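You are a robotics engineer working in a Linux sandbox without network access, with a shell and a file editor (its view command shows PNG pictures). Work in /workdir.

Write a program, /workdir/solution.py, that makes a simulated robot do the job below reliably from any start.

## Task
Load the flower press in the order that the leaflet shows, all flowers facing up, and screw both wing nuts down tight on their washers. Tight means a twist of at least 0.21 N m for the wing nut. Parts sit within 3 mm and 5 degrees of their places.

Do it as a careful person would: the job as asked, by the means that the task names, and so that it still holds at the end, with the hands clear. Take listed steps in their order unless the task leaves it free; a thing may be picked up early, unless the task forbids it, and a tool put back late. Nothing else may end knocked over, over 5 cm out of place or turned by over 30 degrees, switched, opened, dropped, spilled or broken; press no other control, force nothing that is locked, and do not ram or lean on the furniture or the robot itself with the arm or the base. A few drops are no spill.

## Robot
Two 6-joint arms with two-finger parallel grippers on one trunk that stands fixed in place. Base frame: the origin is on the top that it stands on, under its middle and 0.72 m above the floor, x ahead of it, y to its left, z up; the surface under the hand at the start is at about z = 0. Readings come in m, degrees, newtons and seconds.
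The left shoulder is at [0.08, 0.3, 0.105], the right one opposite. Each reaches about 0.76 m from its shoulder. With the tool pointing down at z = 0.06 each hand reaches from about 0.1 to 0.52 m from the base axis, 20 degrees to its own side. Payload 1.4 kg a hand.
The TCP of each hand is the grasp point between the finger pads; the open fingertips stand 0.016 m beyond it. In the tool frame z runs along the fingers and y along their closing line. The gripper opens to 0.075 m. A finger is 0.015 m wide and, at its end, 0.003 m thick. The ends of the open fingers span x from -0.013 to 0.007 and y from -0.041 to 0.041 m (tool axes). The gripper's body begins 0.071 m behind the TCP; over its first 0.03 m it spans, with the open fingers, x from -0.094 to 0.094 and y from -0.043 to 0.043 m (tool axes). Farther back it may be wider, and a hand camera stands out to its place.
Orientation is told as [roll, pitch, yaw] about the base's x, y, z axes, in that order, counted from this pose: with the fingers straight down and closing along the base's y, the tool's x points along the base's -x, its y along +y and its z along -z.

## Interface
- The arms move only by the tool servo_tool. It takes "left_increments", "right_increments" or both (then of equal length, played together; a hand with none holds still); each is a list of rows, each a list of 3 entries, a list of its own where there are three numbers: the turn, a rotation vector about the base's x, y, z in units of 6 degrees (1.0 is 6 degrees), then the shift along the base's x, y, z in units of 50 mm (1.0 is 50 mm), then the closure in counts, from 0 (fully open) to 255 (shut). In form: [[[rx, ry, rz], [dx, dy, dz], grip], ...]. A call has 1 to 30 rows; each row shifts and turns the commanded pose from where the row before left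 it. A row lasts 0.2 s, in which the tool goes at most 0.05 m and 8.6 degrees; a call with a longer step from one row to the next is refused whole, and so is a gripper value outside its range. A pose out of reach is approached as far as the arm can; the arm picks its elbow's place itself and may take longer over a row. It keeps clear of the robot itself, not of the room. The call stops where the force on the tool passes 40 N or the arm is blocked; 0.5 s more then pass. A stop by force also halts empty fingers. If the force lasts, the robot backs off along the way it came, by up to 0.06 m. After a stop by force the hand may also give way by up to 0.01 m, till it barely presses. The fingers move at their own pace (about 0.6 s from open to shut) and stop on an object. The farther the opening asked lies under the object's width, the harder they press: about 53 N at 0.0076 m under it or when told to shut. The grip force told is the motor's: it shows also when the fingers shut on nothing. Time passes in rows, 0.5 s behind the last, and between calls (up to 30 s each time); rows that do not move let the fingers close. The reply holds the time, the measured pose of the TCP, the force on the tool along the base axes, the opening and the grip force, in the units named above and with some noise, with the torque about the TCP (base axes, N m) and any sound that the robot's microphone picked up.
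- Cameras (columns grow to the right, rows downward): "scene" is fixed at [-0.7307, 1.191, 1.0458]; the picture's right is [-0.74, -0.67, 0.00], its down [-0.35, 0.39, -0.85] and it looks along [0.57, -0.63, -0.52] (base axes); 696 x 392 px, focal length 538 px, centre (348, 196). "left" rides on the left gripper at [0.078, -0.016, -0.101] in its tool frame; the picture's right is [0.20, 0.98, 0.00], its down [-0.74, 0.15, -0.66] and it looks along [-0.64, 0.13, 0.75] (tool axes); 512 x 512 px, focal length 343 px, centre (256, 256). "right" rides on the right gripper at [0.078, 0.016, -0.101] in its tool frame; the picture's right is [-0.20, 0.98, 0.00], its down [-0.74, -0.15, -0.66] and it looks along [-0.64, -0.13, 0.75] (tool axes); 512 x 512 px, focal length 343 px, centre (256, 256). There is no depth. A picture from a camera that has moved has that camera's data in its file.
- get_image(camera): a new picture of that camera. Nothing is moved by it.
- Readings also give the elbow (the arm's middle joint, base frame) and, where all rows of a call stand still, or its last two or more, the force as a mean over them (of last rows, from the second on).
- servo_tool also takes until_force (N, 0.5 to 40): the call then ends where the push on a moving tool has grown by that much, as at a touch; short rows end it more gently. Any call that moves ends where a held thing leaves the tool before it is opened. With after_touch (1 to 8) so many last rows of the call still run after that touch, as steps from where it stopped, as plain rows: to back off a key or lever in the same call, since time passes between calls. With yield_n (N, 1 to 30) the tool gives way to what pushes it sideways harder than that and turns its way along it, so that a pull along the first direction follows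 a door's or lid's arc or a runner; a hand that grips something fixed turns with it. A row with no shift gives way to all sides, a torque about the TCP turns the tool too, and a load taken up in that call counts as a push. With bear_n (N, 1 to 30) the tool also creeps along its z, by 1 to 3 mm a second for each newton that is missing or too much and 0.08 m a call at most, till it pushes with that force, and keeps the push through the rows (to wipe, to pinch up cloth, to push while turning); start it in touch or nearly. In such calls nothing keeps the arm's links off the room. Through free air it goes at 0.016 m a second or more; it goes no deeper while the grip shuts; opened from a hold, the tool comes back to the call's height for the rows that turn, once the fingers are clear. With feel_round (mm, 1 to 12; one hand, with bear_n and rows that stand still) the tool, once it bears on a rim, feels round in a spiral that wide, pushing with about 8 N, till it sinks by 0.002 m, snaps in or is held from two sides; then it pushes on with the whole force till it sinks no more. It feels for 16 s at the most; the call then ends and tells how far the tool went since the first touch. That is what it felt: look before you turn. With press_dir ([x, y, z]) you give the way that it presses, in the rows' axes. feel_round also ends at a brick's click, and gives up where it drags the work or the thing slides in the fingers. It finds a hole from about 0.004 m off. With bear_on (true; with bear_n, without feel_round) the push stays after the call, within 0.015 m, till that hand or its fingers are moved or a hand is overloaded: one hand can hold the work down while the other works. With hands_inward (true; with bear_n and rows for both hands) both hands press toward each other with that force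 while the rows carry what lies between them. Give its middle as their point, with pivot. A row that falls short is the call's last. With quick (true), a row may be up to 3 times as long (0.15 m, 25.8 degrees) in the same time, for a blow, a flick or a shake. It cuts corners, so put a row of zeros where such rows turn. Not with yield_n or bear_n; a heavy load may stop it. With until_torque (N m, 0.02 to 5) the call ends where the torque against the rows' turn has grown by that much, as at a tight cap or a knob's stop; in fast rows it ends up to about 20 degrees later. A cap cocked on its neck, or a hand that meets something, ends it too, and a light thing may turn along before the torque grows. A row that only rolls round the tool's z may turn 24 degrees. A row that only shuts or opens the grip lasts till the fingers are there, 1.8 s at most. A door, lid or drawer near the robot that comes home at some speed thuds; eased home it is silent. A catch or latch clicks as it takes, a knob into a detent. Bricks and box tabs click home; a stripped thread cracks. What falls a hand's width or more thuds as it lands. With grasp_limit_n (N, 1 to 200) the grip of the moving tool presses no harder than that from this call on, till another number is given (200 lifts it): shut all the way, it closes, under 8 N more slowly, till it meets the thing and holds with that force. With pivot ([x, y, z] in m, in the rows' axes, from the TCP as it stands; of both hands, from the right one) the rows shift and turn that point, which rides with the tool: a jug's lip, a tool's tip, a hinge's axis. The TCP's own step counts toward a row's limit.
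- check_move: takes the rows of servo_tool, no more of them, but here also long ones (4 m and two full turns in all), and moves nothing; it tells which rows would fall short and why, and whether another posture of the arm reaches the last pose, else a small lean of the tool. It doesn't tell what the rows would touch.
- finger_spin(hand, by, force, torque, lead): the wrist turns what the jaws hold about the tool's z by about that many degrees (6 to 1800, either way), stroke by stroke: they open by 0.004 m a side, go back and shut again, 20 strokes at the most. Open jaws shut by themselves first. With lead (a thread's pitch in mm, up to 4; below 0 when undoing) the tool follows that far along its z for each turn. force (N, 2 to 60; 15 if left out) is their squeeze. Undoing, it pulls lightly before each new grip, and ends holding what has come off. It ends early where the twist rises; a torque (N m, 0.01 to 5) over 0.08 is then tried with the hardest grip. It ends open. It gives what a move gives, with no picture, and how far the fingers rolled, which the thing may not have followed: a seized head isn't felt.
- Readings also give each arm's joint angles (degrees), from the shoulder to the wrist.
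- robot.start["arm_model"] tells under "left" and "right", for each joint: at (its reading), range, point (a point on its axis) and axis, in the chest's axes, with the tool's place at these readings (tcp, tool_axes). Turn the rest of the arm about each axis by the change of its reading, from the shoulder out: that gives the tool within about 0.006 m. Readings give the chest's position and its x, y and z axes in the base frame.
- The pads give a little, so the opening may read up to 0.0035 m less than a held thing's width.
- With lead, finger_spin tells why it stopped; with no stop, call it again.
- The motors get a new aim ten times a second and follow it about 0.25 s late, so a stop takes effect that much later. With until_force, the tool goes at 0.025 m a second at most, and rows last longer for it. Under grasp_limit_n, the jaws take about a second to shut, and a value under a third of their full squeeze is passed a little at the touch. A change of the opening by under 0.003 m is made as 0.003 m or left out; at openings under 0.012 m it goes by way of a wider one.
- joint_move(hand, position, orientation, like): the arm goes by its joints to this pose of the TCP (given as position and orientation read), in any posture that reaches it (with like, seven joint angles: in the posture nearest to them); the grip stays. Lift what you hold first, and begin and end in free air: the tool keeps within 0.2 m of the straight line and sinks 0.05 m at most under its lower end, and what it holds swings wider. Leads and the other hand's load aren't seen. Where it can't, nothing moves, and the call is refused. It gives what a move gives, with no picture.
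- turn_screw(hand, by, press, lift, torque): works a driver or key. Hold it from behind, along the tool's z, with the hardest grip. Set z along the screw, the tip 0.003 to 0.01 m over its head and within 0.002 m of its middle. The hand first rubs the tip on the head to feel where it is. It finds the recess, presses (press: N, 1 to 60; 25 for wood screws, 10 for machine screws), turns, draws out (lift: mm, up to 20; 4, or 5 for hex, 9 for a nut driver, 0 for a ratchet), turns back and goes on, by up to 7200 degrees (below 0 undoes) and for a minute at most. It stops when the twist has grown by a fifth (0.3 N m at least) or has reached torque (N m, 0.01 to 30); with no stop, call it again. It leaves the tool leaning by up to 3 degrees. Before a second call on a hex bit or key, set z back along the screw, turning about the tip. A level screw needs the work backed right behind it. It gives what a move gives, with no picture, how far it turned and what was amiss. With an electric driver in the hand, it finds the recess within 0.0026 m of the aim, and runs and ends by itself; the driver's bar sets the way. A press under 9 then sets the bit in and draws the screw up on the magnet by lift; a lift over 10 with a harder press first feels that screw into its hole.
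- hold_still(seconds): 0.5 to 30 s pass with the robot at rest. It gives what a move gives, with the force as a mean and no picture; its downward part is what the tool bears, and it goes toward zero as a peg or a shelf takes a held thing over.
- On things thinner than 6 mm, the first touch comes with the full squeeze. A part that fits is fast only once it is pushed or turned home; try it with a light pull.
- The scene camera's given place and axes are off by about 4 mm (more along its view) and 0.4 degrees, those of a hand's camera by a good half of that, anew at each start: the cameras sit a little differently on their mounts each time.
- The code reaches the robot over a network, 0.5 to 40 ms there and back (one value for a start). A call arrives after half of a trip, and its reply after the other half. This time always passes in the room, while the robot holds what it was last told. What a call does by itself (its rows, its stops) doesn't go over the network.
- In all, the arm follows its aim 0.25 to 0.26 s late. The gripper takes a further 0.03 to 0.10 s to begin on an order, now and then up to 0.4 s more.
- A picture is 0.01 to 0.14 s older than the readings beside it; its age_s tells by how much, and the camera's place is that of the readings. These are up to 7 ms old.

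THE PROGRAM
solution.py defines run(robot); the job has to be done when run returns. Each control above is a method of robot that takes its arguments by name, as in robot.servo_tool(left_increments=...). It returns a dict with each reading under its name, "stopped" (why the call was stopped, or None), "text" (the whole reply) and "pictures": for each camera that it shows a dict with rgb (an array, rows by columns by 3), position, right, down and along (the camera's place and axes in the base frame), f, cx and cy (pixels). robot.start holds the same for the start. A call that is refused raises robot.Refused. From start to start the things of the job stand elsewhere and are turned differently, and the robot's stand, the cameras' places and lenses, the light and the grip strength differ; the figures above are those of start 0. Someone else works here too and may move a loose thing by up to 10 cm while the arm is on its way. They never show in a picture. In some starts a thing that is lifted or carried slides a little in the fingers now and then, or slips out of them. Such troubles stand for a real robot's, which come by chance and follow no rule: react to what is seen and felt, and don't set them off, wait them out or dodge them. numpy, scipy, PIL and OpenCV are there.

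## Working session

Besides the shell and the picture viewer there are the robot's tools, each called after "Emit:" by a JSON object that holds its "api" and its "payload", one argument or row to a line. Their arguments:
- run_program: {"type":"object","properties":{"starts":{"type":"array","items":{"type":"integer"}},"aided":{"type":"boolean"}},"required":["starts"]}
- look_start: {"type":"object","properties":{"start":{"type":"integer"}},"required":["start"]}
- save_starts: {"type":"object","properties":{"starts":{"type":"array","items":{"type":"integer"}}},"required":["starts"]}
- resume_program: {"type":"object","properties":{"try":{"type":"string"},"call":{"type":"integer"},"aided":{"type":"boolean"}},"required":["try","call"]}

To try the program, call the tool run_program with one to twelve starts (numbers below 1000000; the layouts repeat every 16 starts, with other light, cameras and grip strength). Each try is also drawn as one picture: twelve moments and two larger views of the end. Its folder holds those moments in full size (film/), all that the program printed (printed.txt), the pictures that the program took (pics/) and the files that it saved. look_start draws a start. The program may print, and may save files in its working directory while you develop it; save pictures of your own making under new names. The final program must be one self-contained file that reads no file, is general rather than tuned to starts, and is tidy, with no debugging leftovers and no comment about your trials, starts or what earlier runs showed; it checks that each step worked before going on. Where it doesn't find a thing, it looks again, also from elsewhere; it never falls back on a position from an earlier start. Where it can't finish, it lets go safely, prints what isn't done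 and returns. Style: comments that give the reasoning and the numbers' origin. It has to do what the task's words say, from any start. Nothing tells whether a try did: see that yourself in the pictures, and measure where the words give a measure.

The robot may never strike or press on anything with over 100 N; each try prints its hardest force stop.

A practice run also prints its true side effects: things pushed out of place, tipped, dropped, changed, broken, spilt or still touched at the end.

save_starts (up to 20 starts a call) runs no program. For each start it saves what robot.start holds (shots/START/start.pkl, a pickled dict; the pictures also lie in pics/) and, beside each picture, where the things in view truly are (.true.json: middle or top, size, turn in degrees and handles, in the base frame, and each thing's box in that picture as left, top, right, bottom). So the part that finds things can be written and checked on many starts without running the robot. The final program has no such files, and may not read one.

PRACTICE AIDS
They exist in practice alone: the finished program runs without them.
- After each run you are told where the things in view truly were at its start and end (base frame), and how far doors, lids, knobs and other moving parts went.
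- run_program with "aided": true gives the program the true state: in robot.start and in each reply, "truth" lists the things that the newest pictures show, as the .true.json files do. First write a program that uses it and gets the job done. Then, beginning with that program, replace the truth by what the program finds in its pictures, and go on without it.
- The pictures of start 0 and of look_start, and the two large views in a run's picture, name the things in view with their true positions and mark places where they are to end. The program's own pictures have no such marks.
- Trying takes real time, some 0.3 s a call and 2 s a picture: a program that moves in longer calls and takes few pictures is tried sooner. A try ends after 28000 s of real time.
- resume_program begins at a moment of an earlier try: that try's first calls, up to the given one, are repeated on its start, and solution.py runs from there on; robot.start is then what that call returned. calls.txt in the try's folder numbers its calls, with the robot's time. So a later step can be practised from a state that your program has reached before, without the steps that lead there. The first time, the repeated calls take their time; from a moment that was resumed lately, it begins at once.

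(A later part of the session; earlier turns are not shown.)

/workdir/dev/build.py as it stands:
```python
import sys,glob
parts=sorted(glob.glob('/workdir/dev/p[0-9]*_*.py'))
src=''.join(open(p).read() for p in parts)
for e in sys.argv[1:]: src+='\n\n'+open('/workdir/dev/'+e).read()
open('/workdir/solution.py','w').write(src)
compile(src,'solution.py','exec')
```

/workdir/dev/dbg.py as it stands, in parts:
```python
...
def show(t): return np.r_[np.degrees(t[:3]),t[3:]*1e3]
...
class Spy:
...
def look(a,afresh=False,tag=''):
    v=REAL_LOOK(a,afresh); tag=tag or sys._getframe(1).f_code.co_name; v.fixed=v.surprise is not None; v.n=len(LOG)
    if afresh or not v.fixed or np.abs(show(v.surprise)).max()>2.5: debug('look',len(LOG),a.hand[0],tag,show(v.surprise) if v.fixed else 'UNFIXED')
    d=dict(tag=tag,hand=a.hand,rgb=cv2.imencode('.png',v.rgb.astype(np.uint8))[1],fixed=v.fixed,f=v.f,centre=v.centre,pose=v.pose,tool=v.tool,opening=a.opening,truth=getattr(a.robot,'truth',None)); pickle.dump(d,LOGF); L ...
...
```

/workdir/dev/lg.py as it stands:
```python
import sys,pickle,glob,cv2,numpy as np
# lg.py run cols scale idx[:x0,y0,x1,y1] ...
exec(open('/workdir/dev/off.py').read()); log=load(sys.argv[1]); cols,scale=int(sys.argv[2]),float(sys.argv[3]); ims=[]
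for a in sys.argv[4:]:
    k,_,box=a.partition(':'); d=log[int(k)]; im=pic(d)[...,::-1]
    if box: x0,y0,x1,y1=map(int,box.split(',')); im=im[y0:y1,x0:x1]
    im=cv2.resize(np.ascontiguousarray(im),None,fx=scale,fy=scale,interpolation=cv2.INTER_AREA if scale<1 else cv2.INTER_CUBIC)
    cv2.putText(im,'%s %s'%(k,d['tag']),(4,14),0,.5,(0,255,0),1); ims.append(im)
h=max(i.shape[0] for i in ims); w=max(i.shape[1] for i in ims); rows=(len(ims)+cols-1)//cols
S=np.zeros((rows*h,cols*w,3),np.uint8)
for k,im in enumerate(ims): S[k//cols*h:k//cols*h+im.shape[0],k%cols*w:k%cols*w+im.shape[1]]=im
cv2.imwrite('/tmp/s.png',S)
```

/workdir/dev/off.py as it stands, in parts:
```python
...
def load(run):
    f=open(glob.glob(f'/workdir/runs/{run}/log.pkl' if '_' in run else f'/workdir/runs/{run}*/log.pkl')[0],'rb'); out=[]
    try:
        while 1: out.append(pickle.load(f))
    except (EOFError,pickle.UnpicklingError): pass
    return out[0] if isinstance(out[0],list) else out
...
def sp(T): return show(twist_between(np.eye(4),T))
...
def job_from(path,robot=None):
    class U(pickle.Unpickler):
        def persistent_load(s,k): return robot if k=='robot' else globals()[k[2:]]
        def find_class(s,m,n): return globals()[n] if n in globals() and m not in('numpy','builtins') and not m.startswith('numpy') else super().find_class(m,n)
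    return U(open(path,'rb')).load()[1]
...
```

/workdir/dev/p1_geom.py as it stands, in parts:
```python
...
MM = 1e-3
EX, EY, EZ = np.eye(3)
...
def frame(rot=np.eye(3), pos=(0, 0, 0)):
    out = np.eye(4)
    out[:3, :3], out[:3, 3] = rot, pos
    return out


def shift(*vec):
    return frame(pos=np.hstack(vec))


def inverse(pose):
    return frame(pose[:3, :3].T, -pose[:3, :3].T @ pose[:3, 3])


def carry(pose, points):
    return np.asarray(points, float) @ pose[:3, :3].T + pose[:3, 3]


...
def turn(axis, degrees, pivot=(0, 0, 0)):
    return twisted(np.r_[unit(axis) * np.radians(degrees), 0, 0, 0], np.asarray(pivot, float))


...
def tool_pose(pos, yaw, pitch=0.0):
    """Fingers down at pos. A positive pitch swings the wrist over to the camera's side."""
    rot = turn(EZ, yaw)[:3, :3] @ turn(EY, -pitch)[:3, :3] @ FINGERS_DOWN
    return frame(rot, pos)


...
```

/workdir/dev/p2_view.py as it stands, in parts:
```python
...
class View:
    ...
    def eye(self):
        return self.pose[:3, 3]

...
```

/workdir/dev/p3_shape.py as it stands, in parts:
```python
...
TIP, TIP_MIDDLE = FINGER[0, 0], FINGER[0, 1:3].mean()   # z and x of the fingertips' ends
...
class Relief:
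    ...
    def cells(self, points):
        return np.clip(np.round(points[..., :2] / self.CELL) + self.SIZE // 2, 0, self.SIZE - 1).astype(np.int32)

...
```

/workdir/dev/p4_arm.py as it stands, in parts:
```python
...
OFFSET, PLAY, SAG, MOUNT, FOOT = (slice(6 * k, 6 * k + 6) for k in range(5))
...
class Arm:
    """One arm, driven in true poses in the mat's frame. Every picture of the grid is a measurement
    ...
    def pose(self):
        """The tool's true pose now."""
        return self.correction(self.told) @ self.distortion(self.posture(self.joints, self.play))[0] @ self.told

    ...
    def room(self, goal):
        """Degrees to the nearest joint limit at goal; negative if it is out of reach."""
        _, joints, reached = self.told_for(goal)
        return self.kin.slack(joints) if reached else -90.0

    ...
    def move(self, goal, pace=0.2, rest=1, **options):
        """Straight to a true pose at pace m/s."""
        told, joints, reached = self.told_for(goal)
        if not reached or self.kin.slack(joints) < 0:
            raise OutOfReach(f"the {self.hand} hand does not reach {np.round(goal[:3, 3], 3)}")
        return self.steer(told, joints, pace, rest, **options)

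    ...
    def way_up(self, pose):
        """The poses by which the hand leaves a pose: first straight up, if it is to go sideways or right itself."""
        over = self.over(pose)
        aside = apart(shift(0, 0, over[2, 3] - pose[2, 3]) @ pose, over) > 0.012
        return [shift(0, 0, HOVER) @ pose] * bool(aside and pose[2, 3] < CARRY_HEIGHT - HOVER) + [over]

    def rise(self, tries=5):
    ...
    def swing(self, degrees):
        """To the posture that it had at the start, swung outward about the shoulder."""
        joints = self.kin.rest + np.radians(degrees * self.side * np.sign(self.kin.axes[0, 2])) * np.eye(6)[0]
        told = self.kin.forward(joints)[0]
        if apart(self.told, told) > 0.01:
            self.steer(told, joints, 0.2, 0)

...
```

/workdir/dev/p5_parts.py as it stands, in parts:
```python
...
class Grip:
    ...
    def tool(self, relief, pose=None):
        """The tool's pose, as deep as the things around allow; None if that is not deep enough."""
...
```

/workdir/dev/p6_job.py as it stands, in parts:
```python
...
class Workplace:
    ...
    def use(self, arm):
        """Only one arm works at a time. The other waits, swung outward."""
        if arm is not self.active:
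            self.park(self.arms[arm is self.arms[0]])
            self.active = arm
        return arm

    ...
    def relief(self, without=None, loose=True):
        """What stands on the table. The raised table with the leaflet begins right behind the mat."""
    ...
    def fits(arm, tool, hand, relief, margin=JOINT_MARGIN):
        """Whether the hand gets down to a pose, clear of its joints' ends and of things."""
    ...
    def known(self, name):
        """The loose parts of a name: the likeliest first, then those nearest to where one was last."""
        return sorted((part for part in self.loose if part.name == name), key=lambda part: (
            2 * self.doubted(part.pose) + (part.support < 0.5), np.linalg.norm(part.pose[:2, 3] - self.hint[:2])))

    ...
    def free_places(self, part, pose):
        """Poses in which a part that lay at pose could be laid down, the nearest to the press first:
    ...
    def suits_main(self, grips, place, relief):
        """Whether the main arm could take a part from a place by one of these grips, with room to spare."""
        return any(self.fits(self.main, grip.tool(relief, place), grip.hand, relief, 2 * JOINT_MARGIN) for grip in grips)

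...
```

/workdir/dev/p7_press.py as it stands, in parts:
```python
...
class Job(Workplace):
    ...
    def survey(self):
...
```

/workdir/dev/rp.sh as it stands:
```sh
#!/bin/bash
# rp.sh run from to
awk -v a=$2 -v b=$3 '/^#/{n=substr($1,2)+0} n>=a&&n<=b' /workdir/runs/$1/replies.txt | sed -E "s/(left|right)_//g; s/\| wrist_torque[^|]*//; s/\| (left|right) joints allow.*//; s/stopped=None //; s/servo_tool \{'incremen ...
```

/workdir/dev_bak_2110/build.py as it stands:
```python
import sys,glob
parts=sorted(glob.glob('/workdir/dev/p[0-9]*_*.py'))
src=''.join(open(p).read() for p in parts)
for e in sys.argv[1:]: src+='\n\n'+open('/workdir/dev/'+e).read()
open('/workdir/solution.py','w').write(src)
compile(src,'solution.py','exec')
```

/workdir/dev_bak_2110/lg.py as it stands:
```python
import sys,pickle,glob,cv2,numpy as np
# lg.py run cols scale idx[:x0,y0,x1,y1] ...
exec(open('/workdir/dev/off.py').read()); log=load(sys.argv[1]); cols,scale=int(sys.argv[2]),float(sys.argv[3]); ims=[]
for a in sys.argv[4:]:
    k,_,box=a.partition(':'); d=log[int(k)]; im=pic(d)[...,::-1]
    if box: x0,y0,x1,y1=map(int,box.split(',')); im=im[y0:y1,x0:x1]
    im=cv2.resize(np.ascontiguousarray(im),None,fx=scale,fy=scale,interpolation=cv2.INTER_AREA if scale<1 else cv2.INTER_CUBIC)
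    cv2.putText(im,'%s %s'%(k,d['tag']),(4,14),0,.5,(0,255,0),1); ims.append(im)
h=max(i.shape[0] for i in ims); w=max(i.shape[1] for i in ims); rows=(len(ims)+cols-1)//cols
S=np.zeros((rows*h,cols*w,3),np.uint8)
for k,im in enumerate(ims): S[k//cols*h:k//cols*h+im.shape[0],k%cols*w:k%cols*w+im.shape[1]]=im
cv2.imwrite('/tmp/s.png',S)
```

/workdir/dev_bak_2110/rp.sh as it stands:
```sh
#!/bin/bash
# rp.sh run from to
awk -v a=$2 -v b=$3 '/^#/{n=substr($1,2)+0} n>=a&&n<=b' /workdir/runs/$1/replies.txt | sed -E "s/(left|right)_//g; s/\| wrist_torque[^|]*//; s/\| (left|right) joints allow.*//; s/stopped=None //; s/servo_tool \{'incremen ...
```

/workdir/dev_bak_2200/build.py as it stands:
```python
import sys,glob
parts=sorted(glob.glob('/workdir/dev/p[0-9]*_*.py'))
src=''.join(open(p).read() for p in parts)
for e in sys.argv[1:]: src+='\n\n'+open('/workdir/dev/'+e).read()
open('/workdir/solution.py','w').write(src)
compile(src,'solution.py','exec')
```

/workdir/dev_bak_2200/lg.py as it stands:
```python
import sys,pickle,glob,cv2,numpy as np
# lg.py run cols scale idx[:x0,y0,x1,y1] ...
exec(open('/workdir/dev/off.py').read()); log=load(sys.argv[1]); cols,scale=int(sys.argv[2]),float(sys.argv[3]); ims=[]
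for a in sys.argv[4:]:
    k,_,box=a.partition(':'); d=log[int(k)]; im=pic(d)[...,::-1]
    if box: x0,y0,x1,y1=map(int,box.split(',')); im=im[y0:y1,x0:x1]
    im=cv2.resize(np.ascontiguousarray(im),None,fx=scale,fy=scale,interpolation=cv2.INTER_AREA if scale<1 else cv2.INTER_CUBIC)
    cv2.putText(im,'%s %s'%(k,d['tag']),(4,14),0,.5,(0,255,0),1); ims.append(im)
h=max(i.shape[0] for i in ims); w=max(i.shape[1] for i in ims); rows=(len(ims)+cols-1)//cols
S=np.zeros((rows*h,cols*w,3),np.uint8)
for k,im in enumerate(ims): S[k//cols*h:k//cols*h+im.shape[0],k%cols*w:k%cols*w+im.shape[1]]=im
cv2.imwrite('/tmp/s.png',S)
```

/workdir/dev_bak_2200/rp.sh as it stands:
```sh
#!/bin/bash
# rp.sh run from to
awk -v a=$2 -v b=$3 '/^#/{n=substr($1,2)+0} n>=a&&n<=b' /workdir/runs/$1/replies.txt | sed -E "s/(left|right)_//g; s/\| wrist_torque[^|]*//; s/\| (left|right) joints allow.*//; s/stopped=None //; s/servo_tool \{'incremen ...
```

```bash
cd /workdir/dev; cat > /tmp/a.py <<'E'
exec(open('/workdir/dev/off.py').read())
job=job_from('/workdir/runs/033_start121/ck_read.pkl')
Arm.follows=lambda a,p: True
Workplace.use=lambda s,a:a
for p in job.loose: print(p.name,sp(p.pose))
job.loose=[p for p in job.loose if not (p.name=='pink' or p.name=='pad' and p.pose[1,3]<.25)]
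pur=job.known('purple')[0]
job.top=.028
rel=job.relief(without=pur)
g=pur.grips()[0]; t=g.tool(rel); print(sp(t))
def worst(tool,hand,relief):
    pts=carry(tool,hand); cells=relief.cells(pts); c=pts[:,2]-(0.3*MM+0.06*np.maximum(TIP-5*MM-hand[:,2],0))-relief.widened[cells[:,1],cells[:,0]]
    k=c.argmin(); return c[k]*1e3,hand[k]*1e3,pts[k]*1e3
print(worst(t,g.hand,rel))
pur.pose=shift(0,.145,.018)
y=job.known('yellow')[0]
rel=job.relief(without=y)
grips=y.grips(); usual=grips[:12]
for pl in job.free_places(y,y.pose):
    print(sp(pl),job.suits_main(usual,pl,rel))
    for g in usual[:12]:
        t=g.tool(rel,pl)
        print('   ',g.pitch,g.point[0],None if t is None else (round(job.main.room(t)),[round(job.main.room(p)) for p in job.main.way_up(t)],worst(t,g.hand,rel)[0].round(1)))
    g=y.grips()[0]; ih=inverse(g.tool(rel))@y.pose; t=pl@inverse(ih)
    print('  helper',job.fits(job.helper,t,g.hand,rel),job.helper.room(t),worst(t,g.hand,rel))
E
python3 /tmp/a.py
```

```text
pink [  -0.11   -0.2    -0.07   -0.52 -226.93   17.28]
lid [   0.     -0.07   -0.11   -0.18 -390.21   24.99]
yellow [   0.18   -0.15   -0.03   -0.29 -309.01   17.38]
purple [   0.31    0.01    0.02    0.01 -145.23   17.26]
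pad [  0.09  -0.     0.03  -0.28 227.15  19.15]
pad [  0.04   0.    -0.02  -0.27 390.99  19.07]
pad [ -0.19  -0.12   0.09  -0.32 309.43  19.43]
pad [  0.01  -0.04  -0.08   0.01 145.15  19.21]
[   0.04  165.      0.45  -19.97 -145.29   28.12]
(np.float64(2.8899494275766573), array([ 7.5, 37.1,  5. ]), array([ -25.93, -108.16,   21.55]))
[   0.    0.    0.    0. -145.   18.] True
    15 -0.018 (24, [8], np.float64(0.7))
    15 0.0 (23, [7], np.float64(0.7))
    15 -0.036 (24, [10], np.float64(4.0))
    15 0.018 (21, [5], np.float64(0.7))
    28 -0.018 (33, [19], np.float64(0.0))
    28 0.0 (33, [19], np.float64(0.0))
    28 -0.036 (33, [18], np.float64(5.0))
    28 0.018 (33, [19], np.float64(0.0))
    0 -0.018 (11, [6, 7], np.float64(2.5))
    0 0.0 (8, [3, 6], np.float64(2.5))
    0 -0.036 (13, [8, 4], np.float64(2.5))
    0 0.018 (4, [-2, 4], np.float64(2.5))
  helper True 47.29415115598853 (np.float64(0.7279743965490428), array([ 7.5 , 36.56,  8.  ]), array([ -25.15, -108.44,   19.21]))
[  0.   0.   0.   0. 227.  18.] True
    15 -0.018 (36, [28], np.float64(5.7))
    15 0.0 (39, [29], np.float64(5.7))
    15 -0.036 None
    15 0.018 (43, [30], np.float64(5.7))
    28 -0.018 None
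    28 0.0 (27, [40], np.float64(5.1))
    28 -0.036 None
    28 0.018 (30, [42], np.float64(5.1))
    0 -0.018 (32, [17], np.float64(6.7))
    0 0.0 (32, [17], np.float64(6.7))
    0 -0.036 (32, [16], np.float64(6.7))
    0 0.018 (32, [17], np.float64(6.7))
  helper False -90.0 (np.float64(5.687928881935594), array([  5.5 , -26.75,  16.  ]), array([-21.16, 200.25,  11.99]))
[   0.    0.    0.    0. -227.   18.] False
    15 -0.018 (-90, [-90, 3], np.float64(5.7))
    15 0.0 (-90, [-90, 10], np.float64(5.7))
    15 -0.036 (-90, [-90, 5], np.float64(5.7))
    15 0.018 (-90, [-90, 8], np.float64(5.7))
    28 -0.018 (7, [-2, 5], np.float64(5.1))
    28 0.0 (2, [-12, 3], np.float64(5.1))
    28 -0.036 (11, [4, 6], np.float64(5.1))
    28 0.018 (-7, [-90, 13], np.float64(5.1))
    0 -0.018 (-90, [-90, 6], np.float64(6.7))
    0 0.0 (-90, [-90, 4], np.float64(6.7))
    0 -0.036 (-90, [-90, 7], np.float64(6.7))
    0 0.018 (-90, [-90, 8], np.float64(6.7))
  helper True 39.15868249724991 (np.float64(5.687928881935594), array([  5.5 , -26.75,  16.  ]), array([ -21.16, -253.75,   11.99]))
```

```bash
cd /workdir; cat /tmp/h.py | head -30; grep -h "  twist\|stroke .* [a-zA-Z]\{5\}" runs/033_start126/debug.txt | cut -c1-140 | head -70
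```

```text
import re,glob,numpy as np
np.set_printoptions(linewidth=220,suppress=True,precision=1)
for f in sorted(glob.glob('/workdir/runs/03[23]*/debug.txt')):
    ev=[];hand=''
    for l in open(f):
        if '] start ' in l: hand=l.split()[3][0]
        if '] stroke ' in l: ev.append((hand,[]))
        m=re.search(r'twist (-?\d+) (-?[\d.]+) ([\d.]+) ([\d.]+) \[(.*)\]',l)
        if m: ev[-1][1].append([float(m[k]) for k in (1,2,3,4)]+list(map(float,m[5].split())))
    out=[]
    for hand,e in ev:
        if not e: continue
        e=np.array(e); k=(e[:,1]+e[:,2]/40).argmax()
        if e[k,1]+e[k,2]/40<.3: continue
        out.append('%d@%d %.2f/%.2f off%.1f up%.1f%s'%(len(e),e[k,0],e[k,1],e[k,2]/40,np.hypot(*e[k,4:6]),e[k,6],'' if k==len(e)-1 else ' SLIP%d'%(len(e)-1-k)))
    if out: print(f.split('/')[3][9:],' | '.join(out))
[117 #560] stroke 138 15 stopped in row 19 (right hand): the torque grew by the amount asked; the commanded pose is now the measured one [-0
[117 #560]   twist 15 -0.03 3.6 0.0151 [-0.74  0.96  0.54]
[117 #562]   twist 11 0.06 6.7 0.0158 [-0.85  0.57 -0.19]
[117 #564]   twist 7 0.14 8.5 0.0161 [0.19 0.22 0.55]
[117 #566]   twist 3 0.18 8.8 0.0162 [-0.17 -0.05  0.2 ]
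[117 #568]   twist -1 0.22 8.9 0.0162 [-0.17 -0.06  0.42]
[117 #570]   twist -5 0.26 10.0 0.0162 [-0.17  0.15  0.37]
[117 #572]   twist -9 0.29 10.8 0.0165 [0.44 0.37 0.5 ]
[117 #574]   twist -13 0.32 11.0 0.0165 [0.3  0.48 0.5 ]
[117 #576]   twist -17 0.34 12.2 0.0166 [0.28 0.45 0.51]
[117 #578]   twist -21 0.34 12.9 0.0169 [0.05 0.28 0.64]
[117 #580]   twist -25 0.36 15.9 0.0169 [ 0.28 -0.01  0.79]
[143 #761] stroke 79 -49 stopped in row 19 (left hand): the torque grew by the amount asked; the commanded pose is now the measured one [-0.
[143 #761]   twist -49 -0.06 3.3 0.0151 [-0.8   0.35  2.05]
[143 #763]   twist -53 0.04 5.8 0.0158 [-0.82  0.48  1.31]
[143 #765]   twist -57 0.18 6.9 0.0159 [-0.89  0.4   1.24]
[143 #767]   twist -61 0.21 8.2 0.0161 [-0.84  0.54  1.27]
[143 #769]   twist -65 0.22 9.6 0.0163 [-1.29  0.    1.2 ]
[143 #771]   twist -69 0.28 9.6 0.0163 [-1.09 -0.2   1.43]
[143 #773]   twist -73 0.31 10.7 0.0166 [-1.44 -0.2   1.26]
[143 #775]   twist -77 0.32 12.2 0.0168 [-1.13 -0.13  1.46]
[143 #777]   twist -81 0.34 11.6 0.0168 [-0.82 -0.16  1.55]
[143 #779]   twist -85 0.36 16.1 0.0169 [-1.3   0.06  1.54]
[144 #788] stroke -62 -78 stopped in row 4 (left hand): the torque grew by the amount asked; the commanded pose is now the measured one [-0.
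[144 #788]   twist -78 0.05 8.6 0.0158 [ 0.08 -0.15 -0.14]
[144 #790]   twist -82 0.18 10.3 0.0161 [-0.19 -0.56  0.14]
[144 #792]   twist -86 0.33 14.0 0.0168 [-0.47 -0.4   0.06]
[144 #794]   twist -90 0.38 16.0 0.0171 [-0.2  -0.23  0.14]
[145 #806] stroke -3 -23 stopped in row 5 (right hand): the torque grew by the amount asked; the commanded pose is now the measured one [-0.
[145 #806]   twist -23 0.01 7.8 0.0156 [2.48 0.47 0.29]
[145 #808]   twist -27 0.11 9.6 0.0161 [ 1.53  0.34 -0.21]
[145 #810]   twist -31 0.26 15.4 0.0171 [ 1.19  0.54 -0.03]
[145 #812]   twist -35 0.4 21.1 0.0175 [ 1.96 -0.7   0.16]
```

```bash
cd /workdir; ls shots | tr '\n' ' '; python3 - <<'E'
import json,glob
for n in range(16):
    seen={}
    for f in glob.glob(f'/workdir/shots/{n}/pics/*.true.json'):
        t=json.load(open(f)); t=t['things'] if isinstance(t,dict) else t
        for x in t:
            if 'nut' in x['name'] or 'base' in x['name']: seen[x['name']]=x
    print(n,[(k[-8:],[round(c*1e3) for c in v['centre']],v.get('turn_deg',v.get('turn'))) for k,v in sorted(seen.items())])
print(seen)
E
```

```text
0 1 10 11 12 13 14 15 2 3 4 5 6 7 8 9 0 [('ess base', [275, 50, 33], None)]
1 [('ess base', [275, 50, 33], None), ('wing nut', [99, 158, 5], None)]
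2 [('ess base', [275, 50, 33], None), ('wing nut', [80, 9, 5], None)]
3 [('ess base', [275, 50, 33], None), ('wing nut', [67, 118, 5], None)]
4 [('ess base', [275, 50, 33], None), ('wing nut', [140, 143, 5], None)]
5 [('ess base', [275, 50, 33], None), ('wing nut', [114, 153, 5], None)]
6 [('ess base', [275, 50, 33], None), ('wing nut', [97, -13, 5], None)]
7 [('ess base', [275, 50, 33], None), ('wing nut', [121, -71, 5], None)]
8 [('ess base', [275, 50, 33], None)]
9 [('ess base', [275, 50, 33], None), ('wing nut', [116, -67, 5], None)]
10 [('ess base', [275, 50, 33], None), ('wing nut', [143, -13, 6], None)]
11 [('ess base', [275, 50, 33], None), ('wing nut', [109, -58, 5], None)]
12 [('ess base', [275, 250, 33], None), ('wing nut', [218, 265, 11], None)]
13 [('ess base', [275, 50, 33], None)]
14 [('ess base', [275, 50, 33], None), ('wing nut', [144, 90, 6], None)]
15 [('ess base', [275, 50, 33], None), ('wing nut', [206, 98, 11], None)]
{'wing nut': {'name': 'wing nut', 'centre': [0.206, 0.098, 0.011], 'size': [0.033, 0.014, 0.017], 'yaw': -133.0, 'tilt': 117, 'foot_top_z': [0.001, 0.021]}, 'flower press base': {'name': 'flower press base', 'centre': [0.275, 0.05, 0.033], 'size': [0.2, 0.056, 0.053], 'yaw': -90.0, 'tilt': 0, 'foot_top_z': [0.006, 0.059]}}
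```

```bash
cd /workdir; python3 - <<'E'
import json,glob
for n in range(16):
    seen={}
    for f in glob.glob(f'/workdir/shots/{n}/pics/*.true.json'):
        t=json.load(open(f)); t=t['things'] if isinstance(t,dict) else t
        for x in t:
            if 'nut' in x['name']: seen[tuple(x['centre'])]=x
    print(n,[([round(c*1e3) for c in v['centre']],v['yaw'],v['tilt']) for k,v in sorted(seen.items())])
E
ls runs/033_start124; python3 /tmp/h.py | cut -c1-260
```

```text
0 []
1 [([72, 54, 5], 112.0, 117), ([99, 158, 5], 146.0, 117)]
2 [([80, 9, 5], -26.0, 117), ([187, 66, 11], -117.0, 117)]
3 [([67, 118, 5], -119.0, 117)]
4 [([140, 143, 5], -67.0, 117)]
5 [([96, 89, 5], 111.0, 117), ([114, 153, 5], -105.0, 117)]
6 [([97, -13, 5], -6.0, 117)]
7 [([121, -71, 5], 115.0, 117), ([216, 135, 11], -102.0, 117)]
8 []
9 [([116, -67, 5], -61.0, 117), ([123, 170, 5], -117.0, 117)]
10 [([70, -48, 5], 121.0, 117), ([143, -13, 6], -48.0, 98)]
11 [([109, -58, 5], 147.0, 117)]
12 [([218, 265, 11], -92.0, 117)]
13 []
14 [([144, 90, 6], 32.0, 96), ([213, 103, 11], -68.0, 117)]
15 [([206, 98, 11], -133.0, 117)]
calls.txt
ck_lid.pkl
ck_read.pkl
ck_washers.pkl
debug.txt
film
film.png
log.pkl
moves.pkl
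pics
printed.txt
replies.txt
solution.py
113 10@-24 0.41/0.33 off0.8 up0.9 | 4@-58 0.17/0.25 off4.0 up1.2 | 10@-83 0.38/0.34 off1.0 up0.5 | 3@-84 0.35/0.39 off0.9 up0.5
114 11@-21 0.41/0.38 off0.6 up0.8
115 8@-20 0.32/0.41 off4.3 up0.5 | 5@-22 0.40/0.33 off0.7 up-0.1 | 11@-85 0.36/0.36 off0.9 up1.0 | 8@-106 0.46/0.44 off1.7 up0.0 | 4@-28 0.37/0.36 off0.4 up0.2
122 9@-19 0.36/0.42 off0.5 up0.4
123 10@-28 0.42/0.34 off1.2 up1.1 | 7@-78 0.36/0.39 off1.2 up1.0 | 4@-83 0.37/0.42 off1.9 up0.2 | 4@-37 0.31/0.43 off2.2 up-0.1
125 10@-26 0.40/0.34 off0.8 up0.9 | 12@-90 0.41/0.34 off0.5 up0.8 | 6@-102 0.40/0.40 off0.6 up-0.0 | 4@-32 0.36/0.44 off0.7 up0.2
126 11@-25 0.36/0.40 off0.3 up0.8 | 10@-85 0.36/0.40 off1.3 up1.5 | 4@-90 0.38/0.40 off0.3 up0.1 | 4@-35 0.40/0.53 off2.1 up0.2
127 9@-24 0.41/0.34 off0.3 up-0.0 | 10@-83 0.37/0.22 off3.0 up2.4 SLIP1 | 4@-84 0.36/0.45 off1.8 up-0.0 | 6@-97 0.32/0.42 off0.8 up0.2 | 6@-41 0.34/0.43 off2.4 up-0.4
128 14@-19 0.14/0.20 off3.4 up2.3 SLIP11 | 9@-45 0.34/0.43 off2.3 up-1.3 | 11@-91 0.40/0.42 off0.8 up1.3 | 4@-96 0.36/0.45 off1.3 up-0.1 | 4@-52 0.29/0.55 off1.3 up-0.4
130 9@-25 0.40/0.34 off0.7 up1.2
135 12@-36 0.40/0.49 off1.5 up-0.9 | 19@-86 0.26/0.31 off2.2 up1.7 SLIP9
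```

```bash
cd /workdir; grep -A1 "check_move" runs/033_start124/replies.txt | grep "stopped" | cut -c1-420 | sed 's/[0-9.]\+/N/g' | sort | uniq -c | sort -rn | head; grep -n "study\|studied\|RECOVER" runs/033_start124/debug.txt | cut -c1-160 | head -12; python3 - <<'E'
import pickle
s=pickle.load(open('/workdir/shots/12/start.pkl','rb'))
import numpy as np
m=s['arm_model']['left']
for k in('at','range','point','axis'): print(k,m[k])
E
```

```text
    250    stopped=None every row is in reach
     10    stopped=None right hand would fall short: row N, N (row N: the arm would meet the robot's body; short by N m and N degrees; no clear posture reaches the last pose from here)
      9    stopped=None left hand would fall short: row N, N (row N: joint N at its end (N is at the shoulder); short by N m and N degrees; another posture of the arm reaches the last pose)
      8    stopped=None left hand would fall short: row N, N (row N: joint N, N at its end (N is at the shoulder); short by N m and N degrees; another posture of the arm reaches the last pose)
      7    stopped=None left hand would fall short: row N, N (row N: the arm would meet the robot's body; short by N m and N degrees; no clear posture reaches the last pose from here)
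      2    stopped=None right hand would fall short: row N, N (row N: joint N, N at its end (N is at the shoulder); short by N m and N degrees; another posture of the arm reaches the last pose)
      2    stopped=None left hand would fall short: row N, N (row N: the arm would meet the robot's body; short by N m and N degrees; no clear posture reaches the last pose from here; it does with the tool turned by [N, -N, -N] degrees about the base axes)
      2    stopped=None left hand would fall short: row N, N (row N: the arm would meet the robot's body; short by N m and N degrees; another posture of the arm reaches the last pose)
      1    stopped=None right hand would fall short: row N, N (row N: joint N at its end (N is at the shoulder); short by N m and N degrees; another posture of the arm reaches the last pose)
      1    stopped=None left hand would fall short: row N (row N: joint N at its end (N is at the shoulder); short by N m and N degrees; another posture of the arm reaches the last pose)
177:[82 #317] study 2 [(119, 0.52), (118, 0.52), (119, 0.52)] [-160.42  -32.      9.26] 138
178:[82 #317] studied 118 2 0.24901613826134283
179:[82 #331] RECOVER the wing nut lies where neither hand gets at it
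202:[127 #519] study 2 [(119, 0.63), (119, 0.63), (119, 0.63)] [-50.03  14.54  15.43] -92
203:[127 #519] studied 119 0 -0.143153200147704
204:[127 #519] RECOVER the wing nut lies where neither hand gets at it
235:[172 #716] study 2 [] [ -22.82 -103.14   21.75] 74
236:[173 #719] study 3 [] [ -22.82 -103.14   21.75] 74
237:[173 #719] RECOVER the wing nut does not show where it was believed to be
266:[217 #912] study 2 [(119, 0.69), (119, 0.69), (117, 0.67)] [-50.07  14.83  15.69] -92
267:[217 #912] studied 119 2 -0.09237369063467941
268:[217 #912] RECOVER the wing nut lies where neither hand gets at it
at [0.31, 4.18, 0.0, 96.63, 78.83, 89.63, 0.71]
range [[-148.0, 173.0], [-88.0, 118.0], [0.0, 0.0], [2.0, 175.0], [-88.0, 88.0], [2.0, 178.0], [-118.0, 118.0]]
point [[0.06, 0.3, -0.0409], [0.08, 0.2999, 0.0], [0.08, 0.2999, 0.0], [0.0992, 0.2998, 0.2633], [0.3512, 0.2984, 0.2763], [0.3911, 0.2982, 0.2026], [0.3518, 0.2982, 0.167]]
axis [[0.0, 0.0, -1.0], [0.0053, 1.0, 0.0], [0.0, 0.0, 0.0], [0.0053, 1.0, 0.0], [0.0053, 1.0, 0.0], [1.0, -0.0053, 0.0062], [-0.0062, 0.0064, 1.0]]
```

```bash
cd /workdir; python3 - <<'E'
import cv2,glob
im=cv2.imread('/workdir/shots/12/pics/000_scene.png'); print(glob.glob('/workdir/shots/12/pics/*'))
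import os
print(os.listdir('/workdir/runs/033_start124/film'))
E
cd dev; python3 - <<'E'
exec(open('/workdir/dev/off.py').read())
log=load('033_start124')
print([(k,d['tag'],d['hand'][0]) for k,d in enumerate(log) if k>108][:40])
E
```

```text
['/workdir/shots/12/pics/000_scene.png', '/workdir/shots/12/pics/000_left.json', '/workdir/shots/12/pics/000_left.png', '/workdir/shots/12/pics/000_scene.json', '/workdir/shots/12/pics/000_scene.true.json', '/workdir/shots/12/pics/000_right.true.json', '/workdir/shots/12/pics/000_right.png', '/workdir/shots/12/pics/000_left.true.json', '/workdir/shots/12/pics/000_right.json']
['04_241s.png', '02_95s.png', '08_830s.png', '03_154s.png', '10_1199s.png', '00_0s.png', '09_1025s.png', '05_332s.png', '07_671s.png', '06_514s.png', '01_53s.png', '11_1434s.png']
[(109, 'look_at', 'l'), (110, 'look_at', 'l'), (111, 'look_at', 'l'), (112, 'look_at', 'l'), (113, 'look_at', 'l'), (114, 'look_at', 'l'), (115, 'look_at', 'l'), (116, 'look_at', 'l'), (117, 'look_at', 'l'), (118, 'look_at', 'l'), (119, 'look_at', 'l'), (120, 'look_at', 'r'), (121, 'look_at', 'r'), (122, 'look_at', 'r'), (123, 'look_at', 'l'), (124, 'look_at', 'l'), (125, 'look_at', 'l'), (126, 'look_at', 'l'), (127, 'look_at', 'l'), (128, 'seen_on_bolt', 'l'), (129, 'look_at', 'l'), (130, 'look_at', 'l'), (131, 'look_at', 'l'), (132, 'look_at', 'l'), (133, 'look_at', 'l'), (134, 'look_at', 'l'), (135, 'look_at', 'l'), (136, 'look_at', 'l'), (137, 'look_at', 'l'), (138, 'look_at', 'l'), (139, 'look_at', 'l'), (140, 'look_at', 'l'), (141, 'look_at', 'l'), (142, 'look_at', 'l'), (143, 'look_at', 'l'), (144, 'look_at', 'l'), (145, 'look_at', 'l'), (146, 'look_at', 'l'), (147, 'look_at', 'l'), (148, 'look_at', 'l')]
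```

```bash
cd /workdir/dev; cat > e18.py <<'E'
def run(robot):
    robot=Spy(robot)
    mat=np.eye(4)
    L,R=Arm(robot,'left',mat),Arm(robot,'right',mat)
    def code(a,T):
        up=shift(0,0,.095-T[2,3])@T
        over=shift(max(up[0,3],.2),up[1,3],.1)@frame(T[:3,:3])
        aims=[a.aim,over,up,T]
        t=robot.check_move(**{a.hand+'_increments':[a.row(*p) for p in zip(aims,aims[1:])]})['text']
        if 'fall short' not in t: return '.'
        last='3' in t.split('(')[0]
        c='B' if 'body' in t else 'J' if 'joint' in t else 'X'
        return c if last else c.lower()
    def table(a,p,away):
        # rows: lean toward heading `away`; columns: yaw
        print(a.hand,p,'away',away); print('      ',' '.join('%4d'%y for y in range(-180,180,30)))
        for lean in (0,15,30,45):
            row=[]
            for yaw in range(-180,180,30):
                T=shift(p)@turn(turn(EZ,away)[:3,1],lean)@tool_pose((0,0,0),yaw)
                T=T@shift(0,0,-.016)
                row.append(code(a,T))
            print('%5d '%lean,' '.join('%4s'%c for c in row))
    L.swing(45)
    table(R,(.115,.218,.001),-85)
    table(R,(.115,.218,.001),-56)
    table(R,(.07,-.048,.001),-35)
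    table(R,(.08,.009,.001),6)
    L.swing(0); R.swing(45)
    table(L,(.115,.218,.001),-56)
    table(L,(.08,.009,.001),6)
    table(L,(.072,.054,.001),37)
E
python3 build.py dbg.py e18.py
```

```text
(no output)
```

Emit:
{"api": "run_program", "payload": {
  "starts": [12]
}}

```text
start 12: the program ran to its end; ended at 8 s after 339 calls; force stops 0; side effects: none; picture: runs/034_start12/film.png
truly, at the start (base frame, m): corrugated card pad middle [0.275, 0.395, 0.017], turned 0.0 degrees; flower blotter middle [0.275, 0.023, 0.016], turned 0.0 degrees; corrugated card pad middle [0.275, 0.477, 0.017], turned 0.0 degrees; flower blotter middle [0.275, -0.059, 0.016], turned 0.0 degrees; corrugated card pad middle [0.275, 0.559, 0.017], turned 0.0 degrees; flower blotter middle [0.275, 0.105, 0.016], turned 0.0 degrees; corrugated card pad middle [0.275, 0.641, 0.017], turned 0.0 degrees; flower press lid middle [0.275, -0.14, 0.02], turned 0.0 degrees; wing nut middle [0.218, 0.265, 0.011], turned -92.0 degrees; flower press base middle [0.275, 0.25, 0.033], turned -90.0 degrees; project board middle [0.275, 0.25, 0.008], turned -90.0 degrees; leaflet middle [0.521, 0.223, 0.273], turned -84.0 degrees; ink pad middle [0.75, 0.15, 0.148], turned -90.0 degrees
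truly, at the end (base frame, m): corrugated card pad middle [0.275, 0.395, 0.017], turned 0.0 degrees; flower blotter middle [0.275, 0.023, 0.016], turned 0.0 degrees; corrugated card pad middle [0.275, 0.477, 0.017], turned 0.0 degrees; flower blotter middle [0.275, -0.059, 0.016], turned 0.0 degrees; corrugated card pad middle [0.275, 0.559, 0.017], turned 0.0 degrees; flower blotter middle [0.275, 0.105, 0.016], turned 0.0 degrees; corrugated card pad middle [0.275, 0.641, 0.017], turned 0.0 degrees; flower press lid middle [0.275, -0.14, 0.02], turned 0.0 degrees; wing nut middle [0.218, 0.265, 0.011], turned -92.0 degrees; flower press base middle [0.275, 0.25, 0.033], turned -90.0 degrees; project board middle [0.275, 0.25, 0.008], turned -90.0 degrees; leaflet middle [0.521, 0.223, 0.273], turned -84.0 degrees; ink pad middle [0.75, 0.15, 0.148], turned -90.0 degrees
 120  150
    0     J    J    J    J    J    J    J    J    J    J    J    J
   15     J    J    J    J    J    .    j    J    J    J    J    J
   30     J    J    J    J    J    .    .    B    B    B    B    B
   45     J    J    J    J    J    .    .    B    B    B    B    B
right (0.115, 0.218, 0.001) away -56
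       -180 -150 -120  -90  -60  -30    0   30   60   90  120  150
    0     J    J    J    J    J    J    J    J    J    J    J    J
   15     J    J    J    J    J    .    j    J    J    J    J    J
   30     J    J    J    J    J    .    .    X    X    J    B    X
   45     J    J    J    J    J    .    .    B    B    B    B    .
right (0.07, -0.048, 0.001) away -35
       -180 -150 -120  -90  -60  -30    0   30   60   90  120  150
    0     J    J    J    J    J    B    B    B    B    B    B    B
   15     J    J    J    J    J    .    .    B    B    B    B    .
   30     J    J    J    J    .    .    .    B    B    B    .    .
   45     J    J    J    J    .    .    .    .    .    .    .    .
right (0.08, 0.009, 0.001) away 6
       -180 -150 -120  -90  -60  -30    0   30   60   90  120  150
    0     J    J    J    J    J    .    B    B    B    B    B    B
   15     J    J    J    J    J    .    .    .    B    B    B    B
   30     J    J    J    J    J    j    j    j    J    J    J    j
   45     J    J    J    J    j    j    j    j    j    J    J    j
left (0.115, 0.218, 0.001) away -56
       -180 -150 -120  -90  -60  -30    0   30   60   90  120  150
    0     J    B    B    B    B    B    B    B    B    B    J    J
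   15     J    B    B    B    B    .    .    B    B    J    J    J
   30     J    J    J    J    B    .    j    J    J    J    J    J
   45     J    J    J    J    J    j    j    J    J    J    J    J
left (0.08, 0.009, 0.001) away 6
       -180 -150 -120  -90  -60  -30    0   30   60   90  120  150
    0     J    B    B    B    B    .    B    .    J    J    J    J
   15     J    B    B    B    B    .    .    .    J    J    J    J
   30     J    .    B    J    J    .    .    .    .    J    J    J
   45     J    j    j    J    j    j    j    j    j    J    J    J
left (0.072, 0.054, 0.001) away 37
       -180 -150 -120  -90  -60  -30    0   30   60   90  120  150
    0     J    B    B    B    B    B    .    B    J    J    J    J
   15     J    .    B    B    B    B    .    .    J    J    J    J
   30     J    .    .    .    .    .    .    .    .    J    J    J
   45     j    .    .    .    .    .    .    .    .    J    J    J
```

```bash
cd /workdir; grep -n "stopped='" runs/033_start122/replies.txt | grep -v "torque grew" | cut -c1-260; grep -n "grip \|RECOVER\|studied\|closed\|move to\|upright" runs/033_start122/debug.txt | sed -n '22,90p' | cut -c1-150
```

```text
1264:   stopped='stopped in row 1 (right hand): the force on the tool passed its limit at 62 N (the readings are from after the stop); the commanded pose is now the measured one' time_s: 834.9 | right_position: [0.0689, -0.0437, 0.0261] | right_orientation: [0
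147:[68 #286] closed 0.0555 22.0 [-2.9 14.6  0.1]
160:[73 #311] grip left washer True 0 -90 [-85.17 -25.57  30.4 ] 33
163:[75 #319] closed 0.0168 57.5 [-1.4  2.6  3.8]
171:[79 #334] grip right washer True 0 90 [-85.17 -73.7   30.4 ] 31
174:[81 #341] closed 0.0168 57.2 [0.1 0.  0.5]
193:[91 #380] studied 100 13 0.04260695876568202
194:[91 #381] grip right wing nut False 0 -48 [-129.46  -61.63   22.3 ] 4
195:[91 #382] move to [ 96.86 -24.6   -2.1  -85.    35.    14.3 ]
198:[93 #393] closed 0.0075 56.7 [1.6 2.2 3.6]
200:[95 #408] studied 118 1 -0.0242731506703113
201:[95 #409] grip left wing nut True -30 -110 [-88.24  16.95  22.26] 15
202:[95 #410] upright at 25 -45 [ -0.32 -37.8 ]
205:[97 #418] closed 0.0315 57.2 [-0.3 -5.3  0.4]
209:[101 #441] studied 0 0 0.7683526777197067
210:[101 #443] grip right wing nut True 0 -47 [  0.92 -40.79  71.  ] 20
213:[103 #450] closed 0.0315 56.7 [1.1 1.6 1.7]
257:[121 #611] studied 117 1 0.2555951376862712
258:[121 #618] grip right wing nut False -25 -48 [-204.46 -103.96   16.36] 5
259:[121 #622] move to [  88.84  -87.93  -52.8   -85.   -140.     16.  ]
264:[123 #632] closed 0.0075 56.5 [-1. -1.  3.]
266:[125 #650] studied 118 2 -0.383858703149189
267:[125 #651] grip right wing nut True 40 13 [-107.77 -147.62   22.93] 30
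268:[125 #652] upright at 25 -195 [-0.32 37.  ]
273:[128 #662] RECOVER the wing nut is not where it was seen
280:[132 #677] RECOVER the wing nut does not show where it was believed to be
294:[145 #724] RECOVER the wing nut does not show where it was believed to be
320:[188 #907] studied 99 -11 0.3009942533535193
321:[188 #908] grip right wing nut False 0 -258 [ -95.71 -144.94   23.16] 36
322:[188 #909] move to [ 74.67 -86.02 -85.14 -85.    35.    13.91]
325:[190 #916] closed 0.0108 56.7 [-0.4  2.2  7.4]
327:[192 #934] studied 99 10 -0.25192797898476205
328:[192 #935] grip left wing nut False 0 -106 [-97.29  40.92  23.16] 38
329:[192 #936] move to [ 75.69 -69.33 -46.95 -85.   105.    13.9 ]
332:[194 #944] closed 0.0135 56.9 [0.1 0.2 1.6]
334:[196 #959] studied 100 11 -0.07215931237966253
335:[196 #960] grip left wing nut False 0 -67 [-88.67 103.14  23.24] 38
336:[196 #961] move to [  42.45 -105.71  -78.97  -85.     35.     14.15]
339:[198 #969] closed 0.0111 57.3 [-1.4  1.2  5.4]
341:[200 #982] studied 115 1 0.35066608464619403
342:[200 #983] grip left wing nut True 40 -44 [-98.87  47.12  22.81] 19
343:[200 #984] upright at 25 -150 [-0.32 37.  ]
345:[201 #988] RECOVER the left arm was stopped: stopped in row 4 (left hand): the force on the tool passed its limit at 49 N (the readings are from a
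348:[204 #999] studied 120 0 -0.37312077357424916
349:[204 #1000] grip left wing nut True 40 -44 [-99.25  46.95  22.25] 19
350:[204 #1001] upright at 30 -150 [-0.32 37.  ]
352:[205 #1005] RECOVER the left arm was stopped: stopped in row 4 (left hand): the force on the tool passed its limit at 49 N (the readings are from 
355:[208 #1016] studied 119 0 -0.34228606789163396
356:[208 #1017] grip left wing nut True 40 -44 [-99.19  47.    22.31] 19
357:[208 #1018] upright at 30 -150 [-0.32 37.  ]
359:[209 #1022] RECOVER the left arm was stopped: stopped in row 4 (left hand): the force on the tool passed its limit at 48 N (the readings are from 
```

```bash
cd /workdir; dev/rp.sh 033_start122 626 635 420; sed -n '258,265p' runs/033_start122/debug.txt | cut -c1-220; grep -A1 "^#988 " runs/033_start122/replies.txt | cut -c1-900; cd dev; python3 lg.py 033_start122 3 1 122 123 201
```

```text
#626 ([-0.32, -0.07, -0.27, -0.11, 1.86, -18.21], 4, 141)} t: 830.3 | p: [0.0699, -0.0517, 0.0215] | o: [-0.8, 25.7, -48.6] | force: [1.1, -3.6, 6.6] | w: 0.0336 | ff: 0.0 | j: [62.8, -12.2, 0.0, 149.1, 34.0, 65.8, 113.1] 
#627 ([0.35, -0.39, 0.51, 0.33, 1.56, 2.09], 2, 141)} t: 831.2 | p: [0.0693, -0.048, 0.0233] | o: [-0.4, 25.9, -48.2] | force: [-2.3, -2.9, -0.8] | w: 0.0336 | ff: 0.1 | j: [63.3, -12.1, 0.0, 148.6, 33.7, 65.8, 113.4] 
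#628 ([-0.54, 0.19, -0.67, 1.09, -3.82, -0.81], 2, 141)} t: 832.2 | p: [0.0728, -0.0482, 0.0242] | o: [-0.1, 26.0, -48.7] | force: [0.1, 3.8, 0.5] | w: 0.0336 | ff: 0.1 | j: [62.5, -12.4, 0.0, 148.7, 33.8, 65.8, 113.3] 
#629 ([0.06, -0.1, 0.6, -2.62, -0.92, -0.98], 2, 141)} t: 833.1 | p: [0.0697, -0.05, 0.0232] | o: [-0.2, 25.9, -48.4] | force: [3.5, 3.4, -0.7] | w: 0.0336 | ff: 0.0 | j: [63.0, -12.7, 0.0, 149.2, 33.8, 65.8, 113.4] 
#630 get_image {'camera': 'right'} 
#631 ([0.38, -0.27, 0.31, 0.1, 2.78, -1.21], 2, 141)} t: 834.0 | p: [0.0671, -0.0493, 0.0219] | o: [-0.3, 25.9, -47.8] | force: [-1.2, -3.2, -0.6] | w: 0.0336 | ff: 0.1 | j: [63.6, -12.2, 0.0, 149.1, 33.4, 65.9, 113.4] 
#632 ([0.0, 0.0, 0.0, 0.0, 0.0, 0.0], 1, 255), 'grasp_limit_n': 200} stopped='stopped in row 1 (right hand): the force on the tool passed its limit at 62 N (the readings are from after the stop); the commanded pose is now the measured one' t: 834.9 | p: [0.0689, -0.0437, 0.0261] | o: [0.6, 27.4, -47.5] | force: [-1.0, -1.0, 3.0] | mean force: [0.71, -5.96, 4.91] | w: 0.0075 | ff: 56.5 | j: [63.3, -12.2, 0.0, 148.8, 3
#633 ([-0.1, -0.01, -0.11, 0.31, -1.01, 21.27], 3, 255)} t: 836.0 | p: [0.0672, -0.0472, 0.0442] | o: [0.0, 27.2, -47.7] | force: [-1.0, -1.0, -3.7] | w: 0.0075 | ff: 56.8 | j: [63.2, -15.4, 0.0, 146.2, 38.9, 64.8, 113.2] 
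#634 ([-13.38, -10.92, 0.71, 122.23, -4.4, 52.18], 8, 255)} t: 838.2 | p: [0.1891, -0.0512, 0.098] | o: [-1.1, 10.0, -47.5] | force: [-5.0, -2.6, -1.2] | w: 0.0075 | ff: 57.1 | j: [47.7, -0.2, 0.0, 113.4, 67.1, 80.0, 95.1] 
#635 ([0.33, 0.59, 150.85, 0.72, -41.76, 3.29], 20, 255)} t: 842.8 | p: [0.1854, -0.0945, 0.1012] | o: [0.0, 10.0, 102.5] | force: [1.5, 4.8, 1.1] | w: 0.0075 | ff: 56.8 | j: [68.3, 8.3, 0.0, 103.6, 76.4, 95.6, -33.7] 
[121 #618] grip right wing nut False -25 -48 [-204.46 -103.96   16.36] 5
[121 #622] move to [  88.84  -87.93  -52.8   -85.   -140.     16.  ]
[121 #625] look 122 r straddle [ 0.75  0.34  0.42  0.65 -4.05  0.64]
[122 #625] hover wing nut [  66.81  116.49   69.88 -211.52 -101.68    8.94] 0.59 [-0.8   1.16 -0.31  0.42  0.58 -0.07] [-0.25  0.04 -0.3   0.73 -2.18 -2.98] [3.3 3.7 0.5]
[122 #630] look 123 r straddle [ 0.39 -1.1  -0.03 -0.21 -1.14 -4.35]
[123 #630] down wing nut [  65.7   117.19   70.1  -210.53 -101.96    8.9 ] 0.51 [-0.26 -0.21  0.93  0.99 -0.28 -0.04] [ 0.01 -0.17 -0.23  0.96 -0.57 -1.56] [ 3.5  3.4 -0.7]
[123 #632] closed 0.0075 56.5 [-1. -1.  3.]
[125 #650] study 2 [(119, 0.61), (118, 0.61), (118, 0.61)] [ -92.5  -144.11   15.87] -77
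#988 servo_tool {'left_increments': ([1.81, -0.99, -0.2, 0.54, 0.26, -19.93], 4, 103)}
   stopped="stopped in row 4 (left hand): the force on the tool passed its limit at 49 N (the readings are from after the stop) (hand on the robot's body); the commanded pose is now the measured one" time_s: 1285.1 | left_position: [0.1655, 0.0792, 0.0448] | left_orientation: [-6.2, -41.5, -40.2] | left_force: [4.2, 1.7, 15.5] | left_wrist_torque: [1.8, 2.0, -0.3] | left_gripper_width: 0.045 | left_finger_force: 0.0 | left_joint angles: [69.5, -32.2, 0.0, 153.0, 19.1, 103.2, 22.1] | left joints allow a turn about the tool's z of: [0.0, -100.0] | stops so far: 2, the hardest at 62 N | stopped in row 4 (left hand): the force on the tool passed its limit at 49 N (the readings are from after the stop) (hand on the robot's body); the commanded pose is now the measured one
```

View /tmp/s.png

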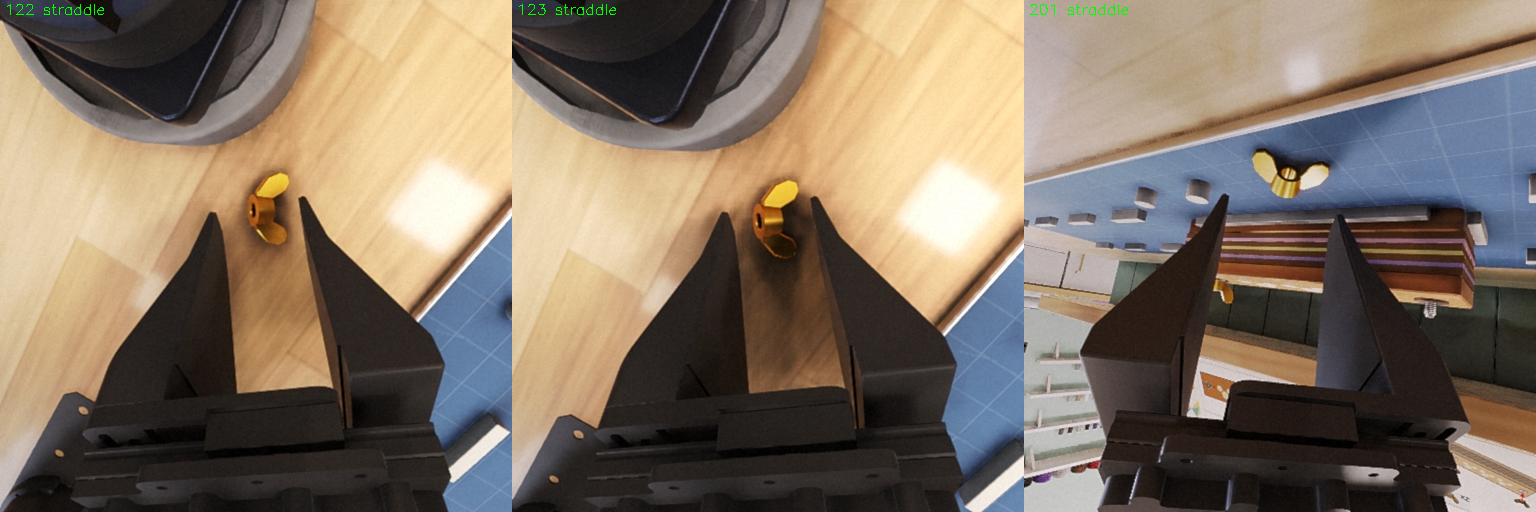

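```bash
cd /workdir/dev; cat > e19.py <<'E'
def run(robot):
    robot=Spy(robot)
    job=Job(robot); job.survey()
    L,R=job.arms
    job.use(L); L.rise(); L.swing(0)
    L.move(tool_pose((0.0,0.14,0.10),0,0)); L.look()
    R.swing(0)
    out=[]
    for yaw in (0,-90):
        L.move(tool_pose((0.0,0.14,0.10),yaw,0)); L.look()
        R.move(tool_pose((-0.06,-0.10,0.16),90,42))
        v=R.look(); out.append(L.pose)
    # the mast and the left foot
    L.move(tool_pose((0.0,0.14,0.10),0,0)); L.swing(45)
    R.move(tool_pose((-0.03,-0.10,0.16),135,25)); R.look()
    pickle.dump(out,open('poses.pkl','wb'))
    for a in job.arms: print(a.hand,show(a.faults[FOOT]),np.degrees(a.faults[OFFSET]),sp(inverse(a.to_mat)))
E
python3 build.py dbg.py e19.py
```

```text
(no output)
```

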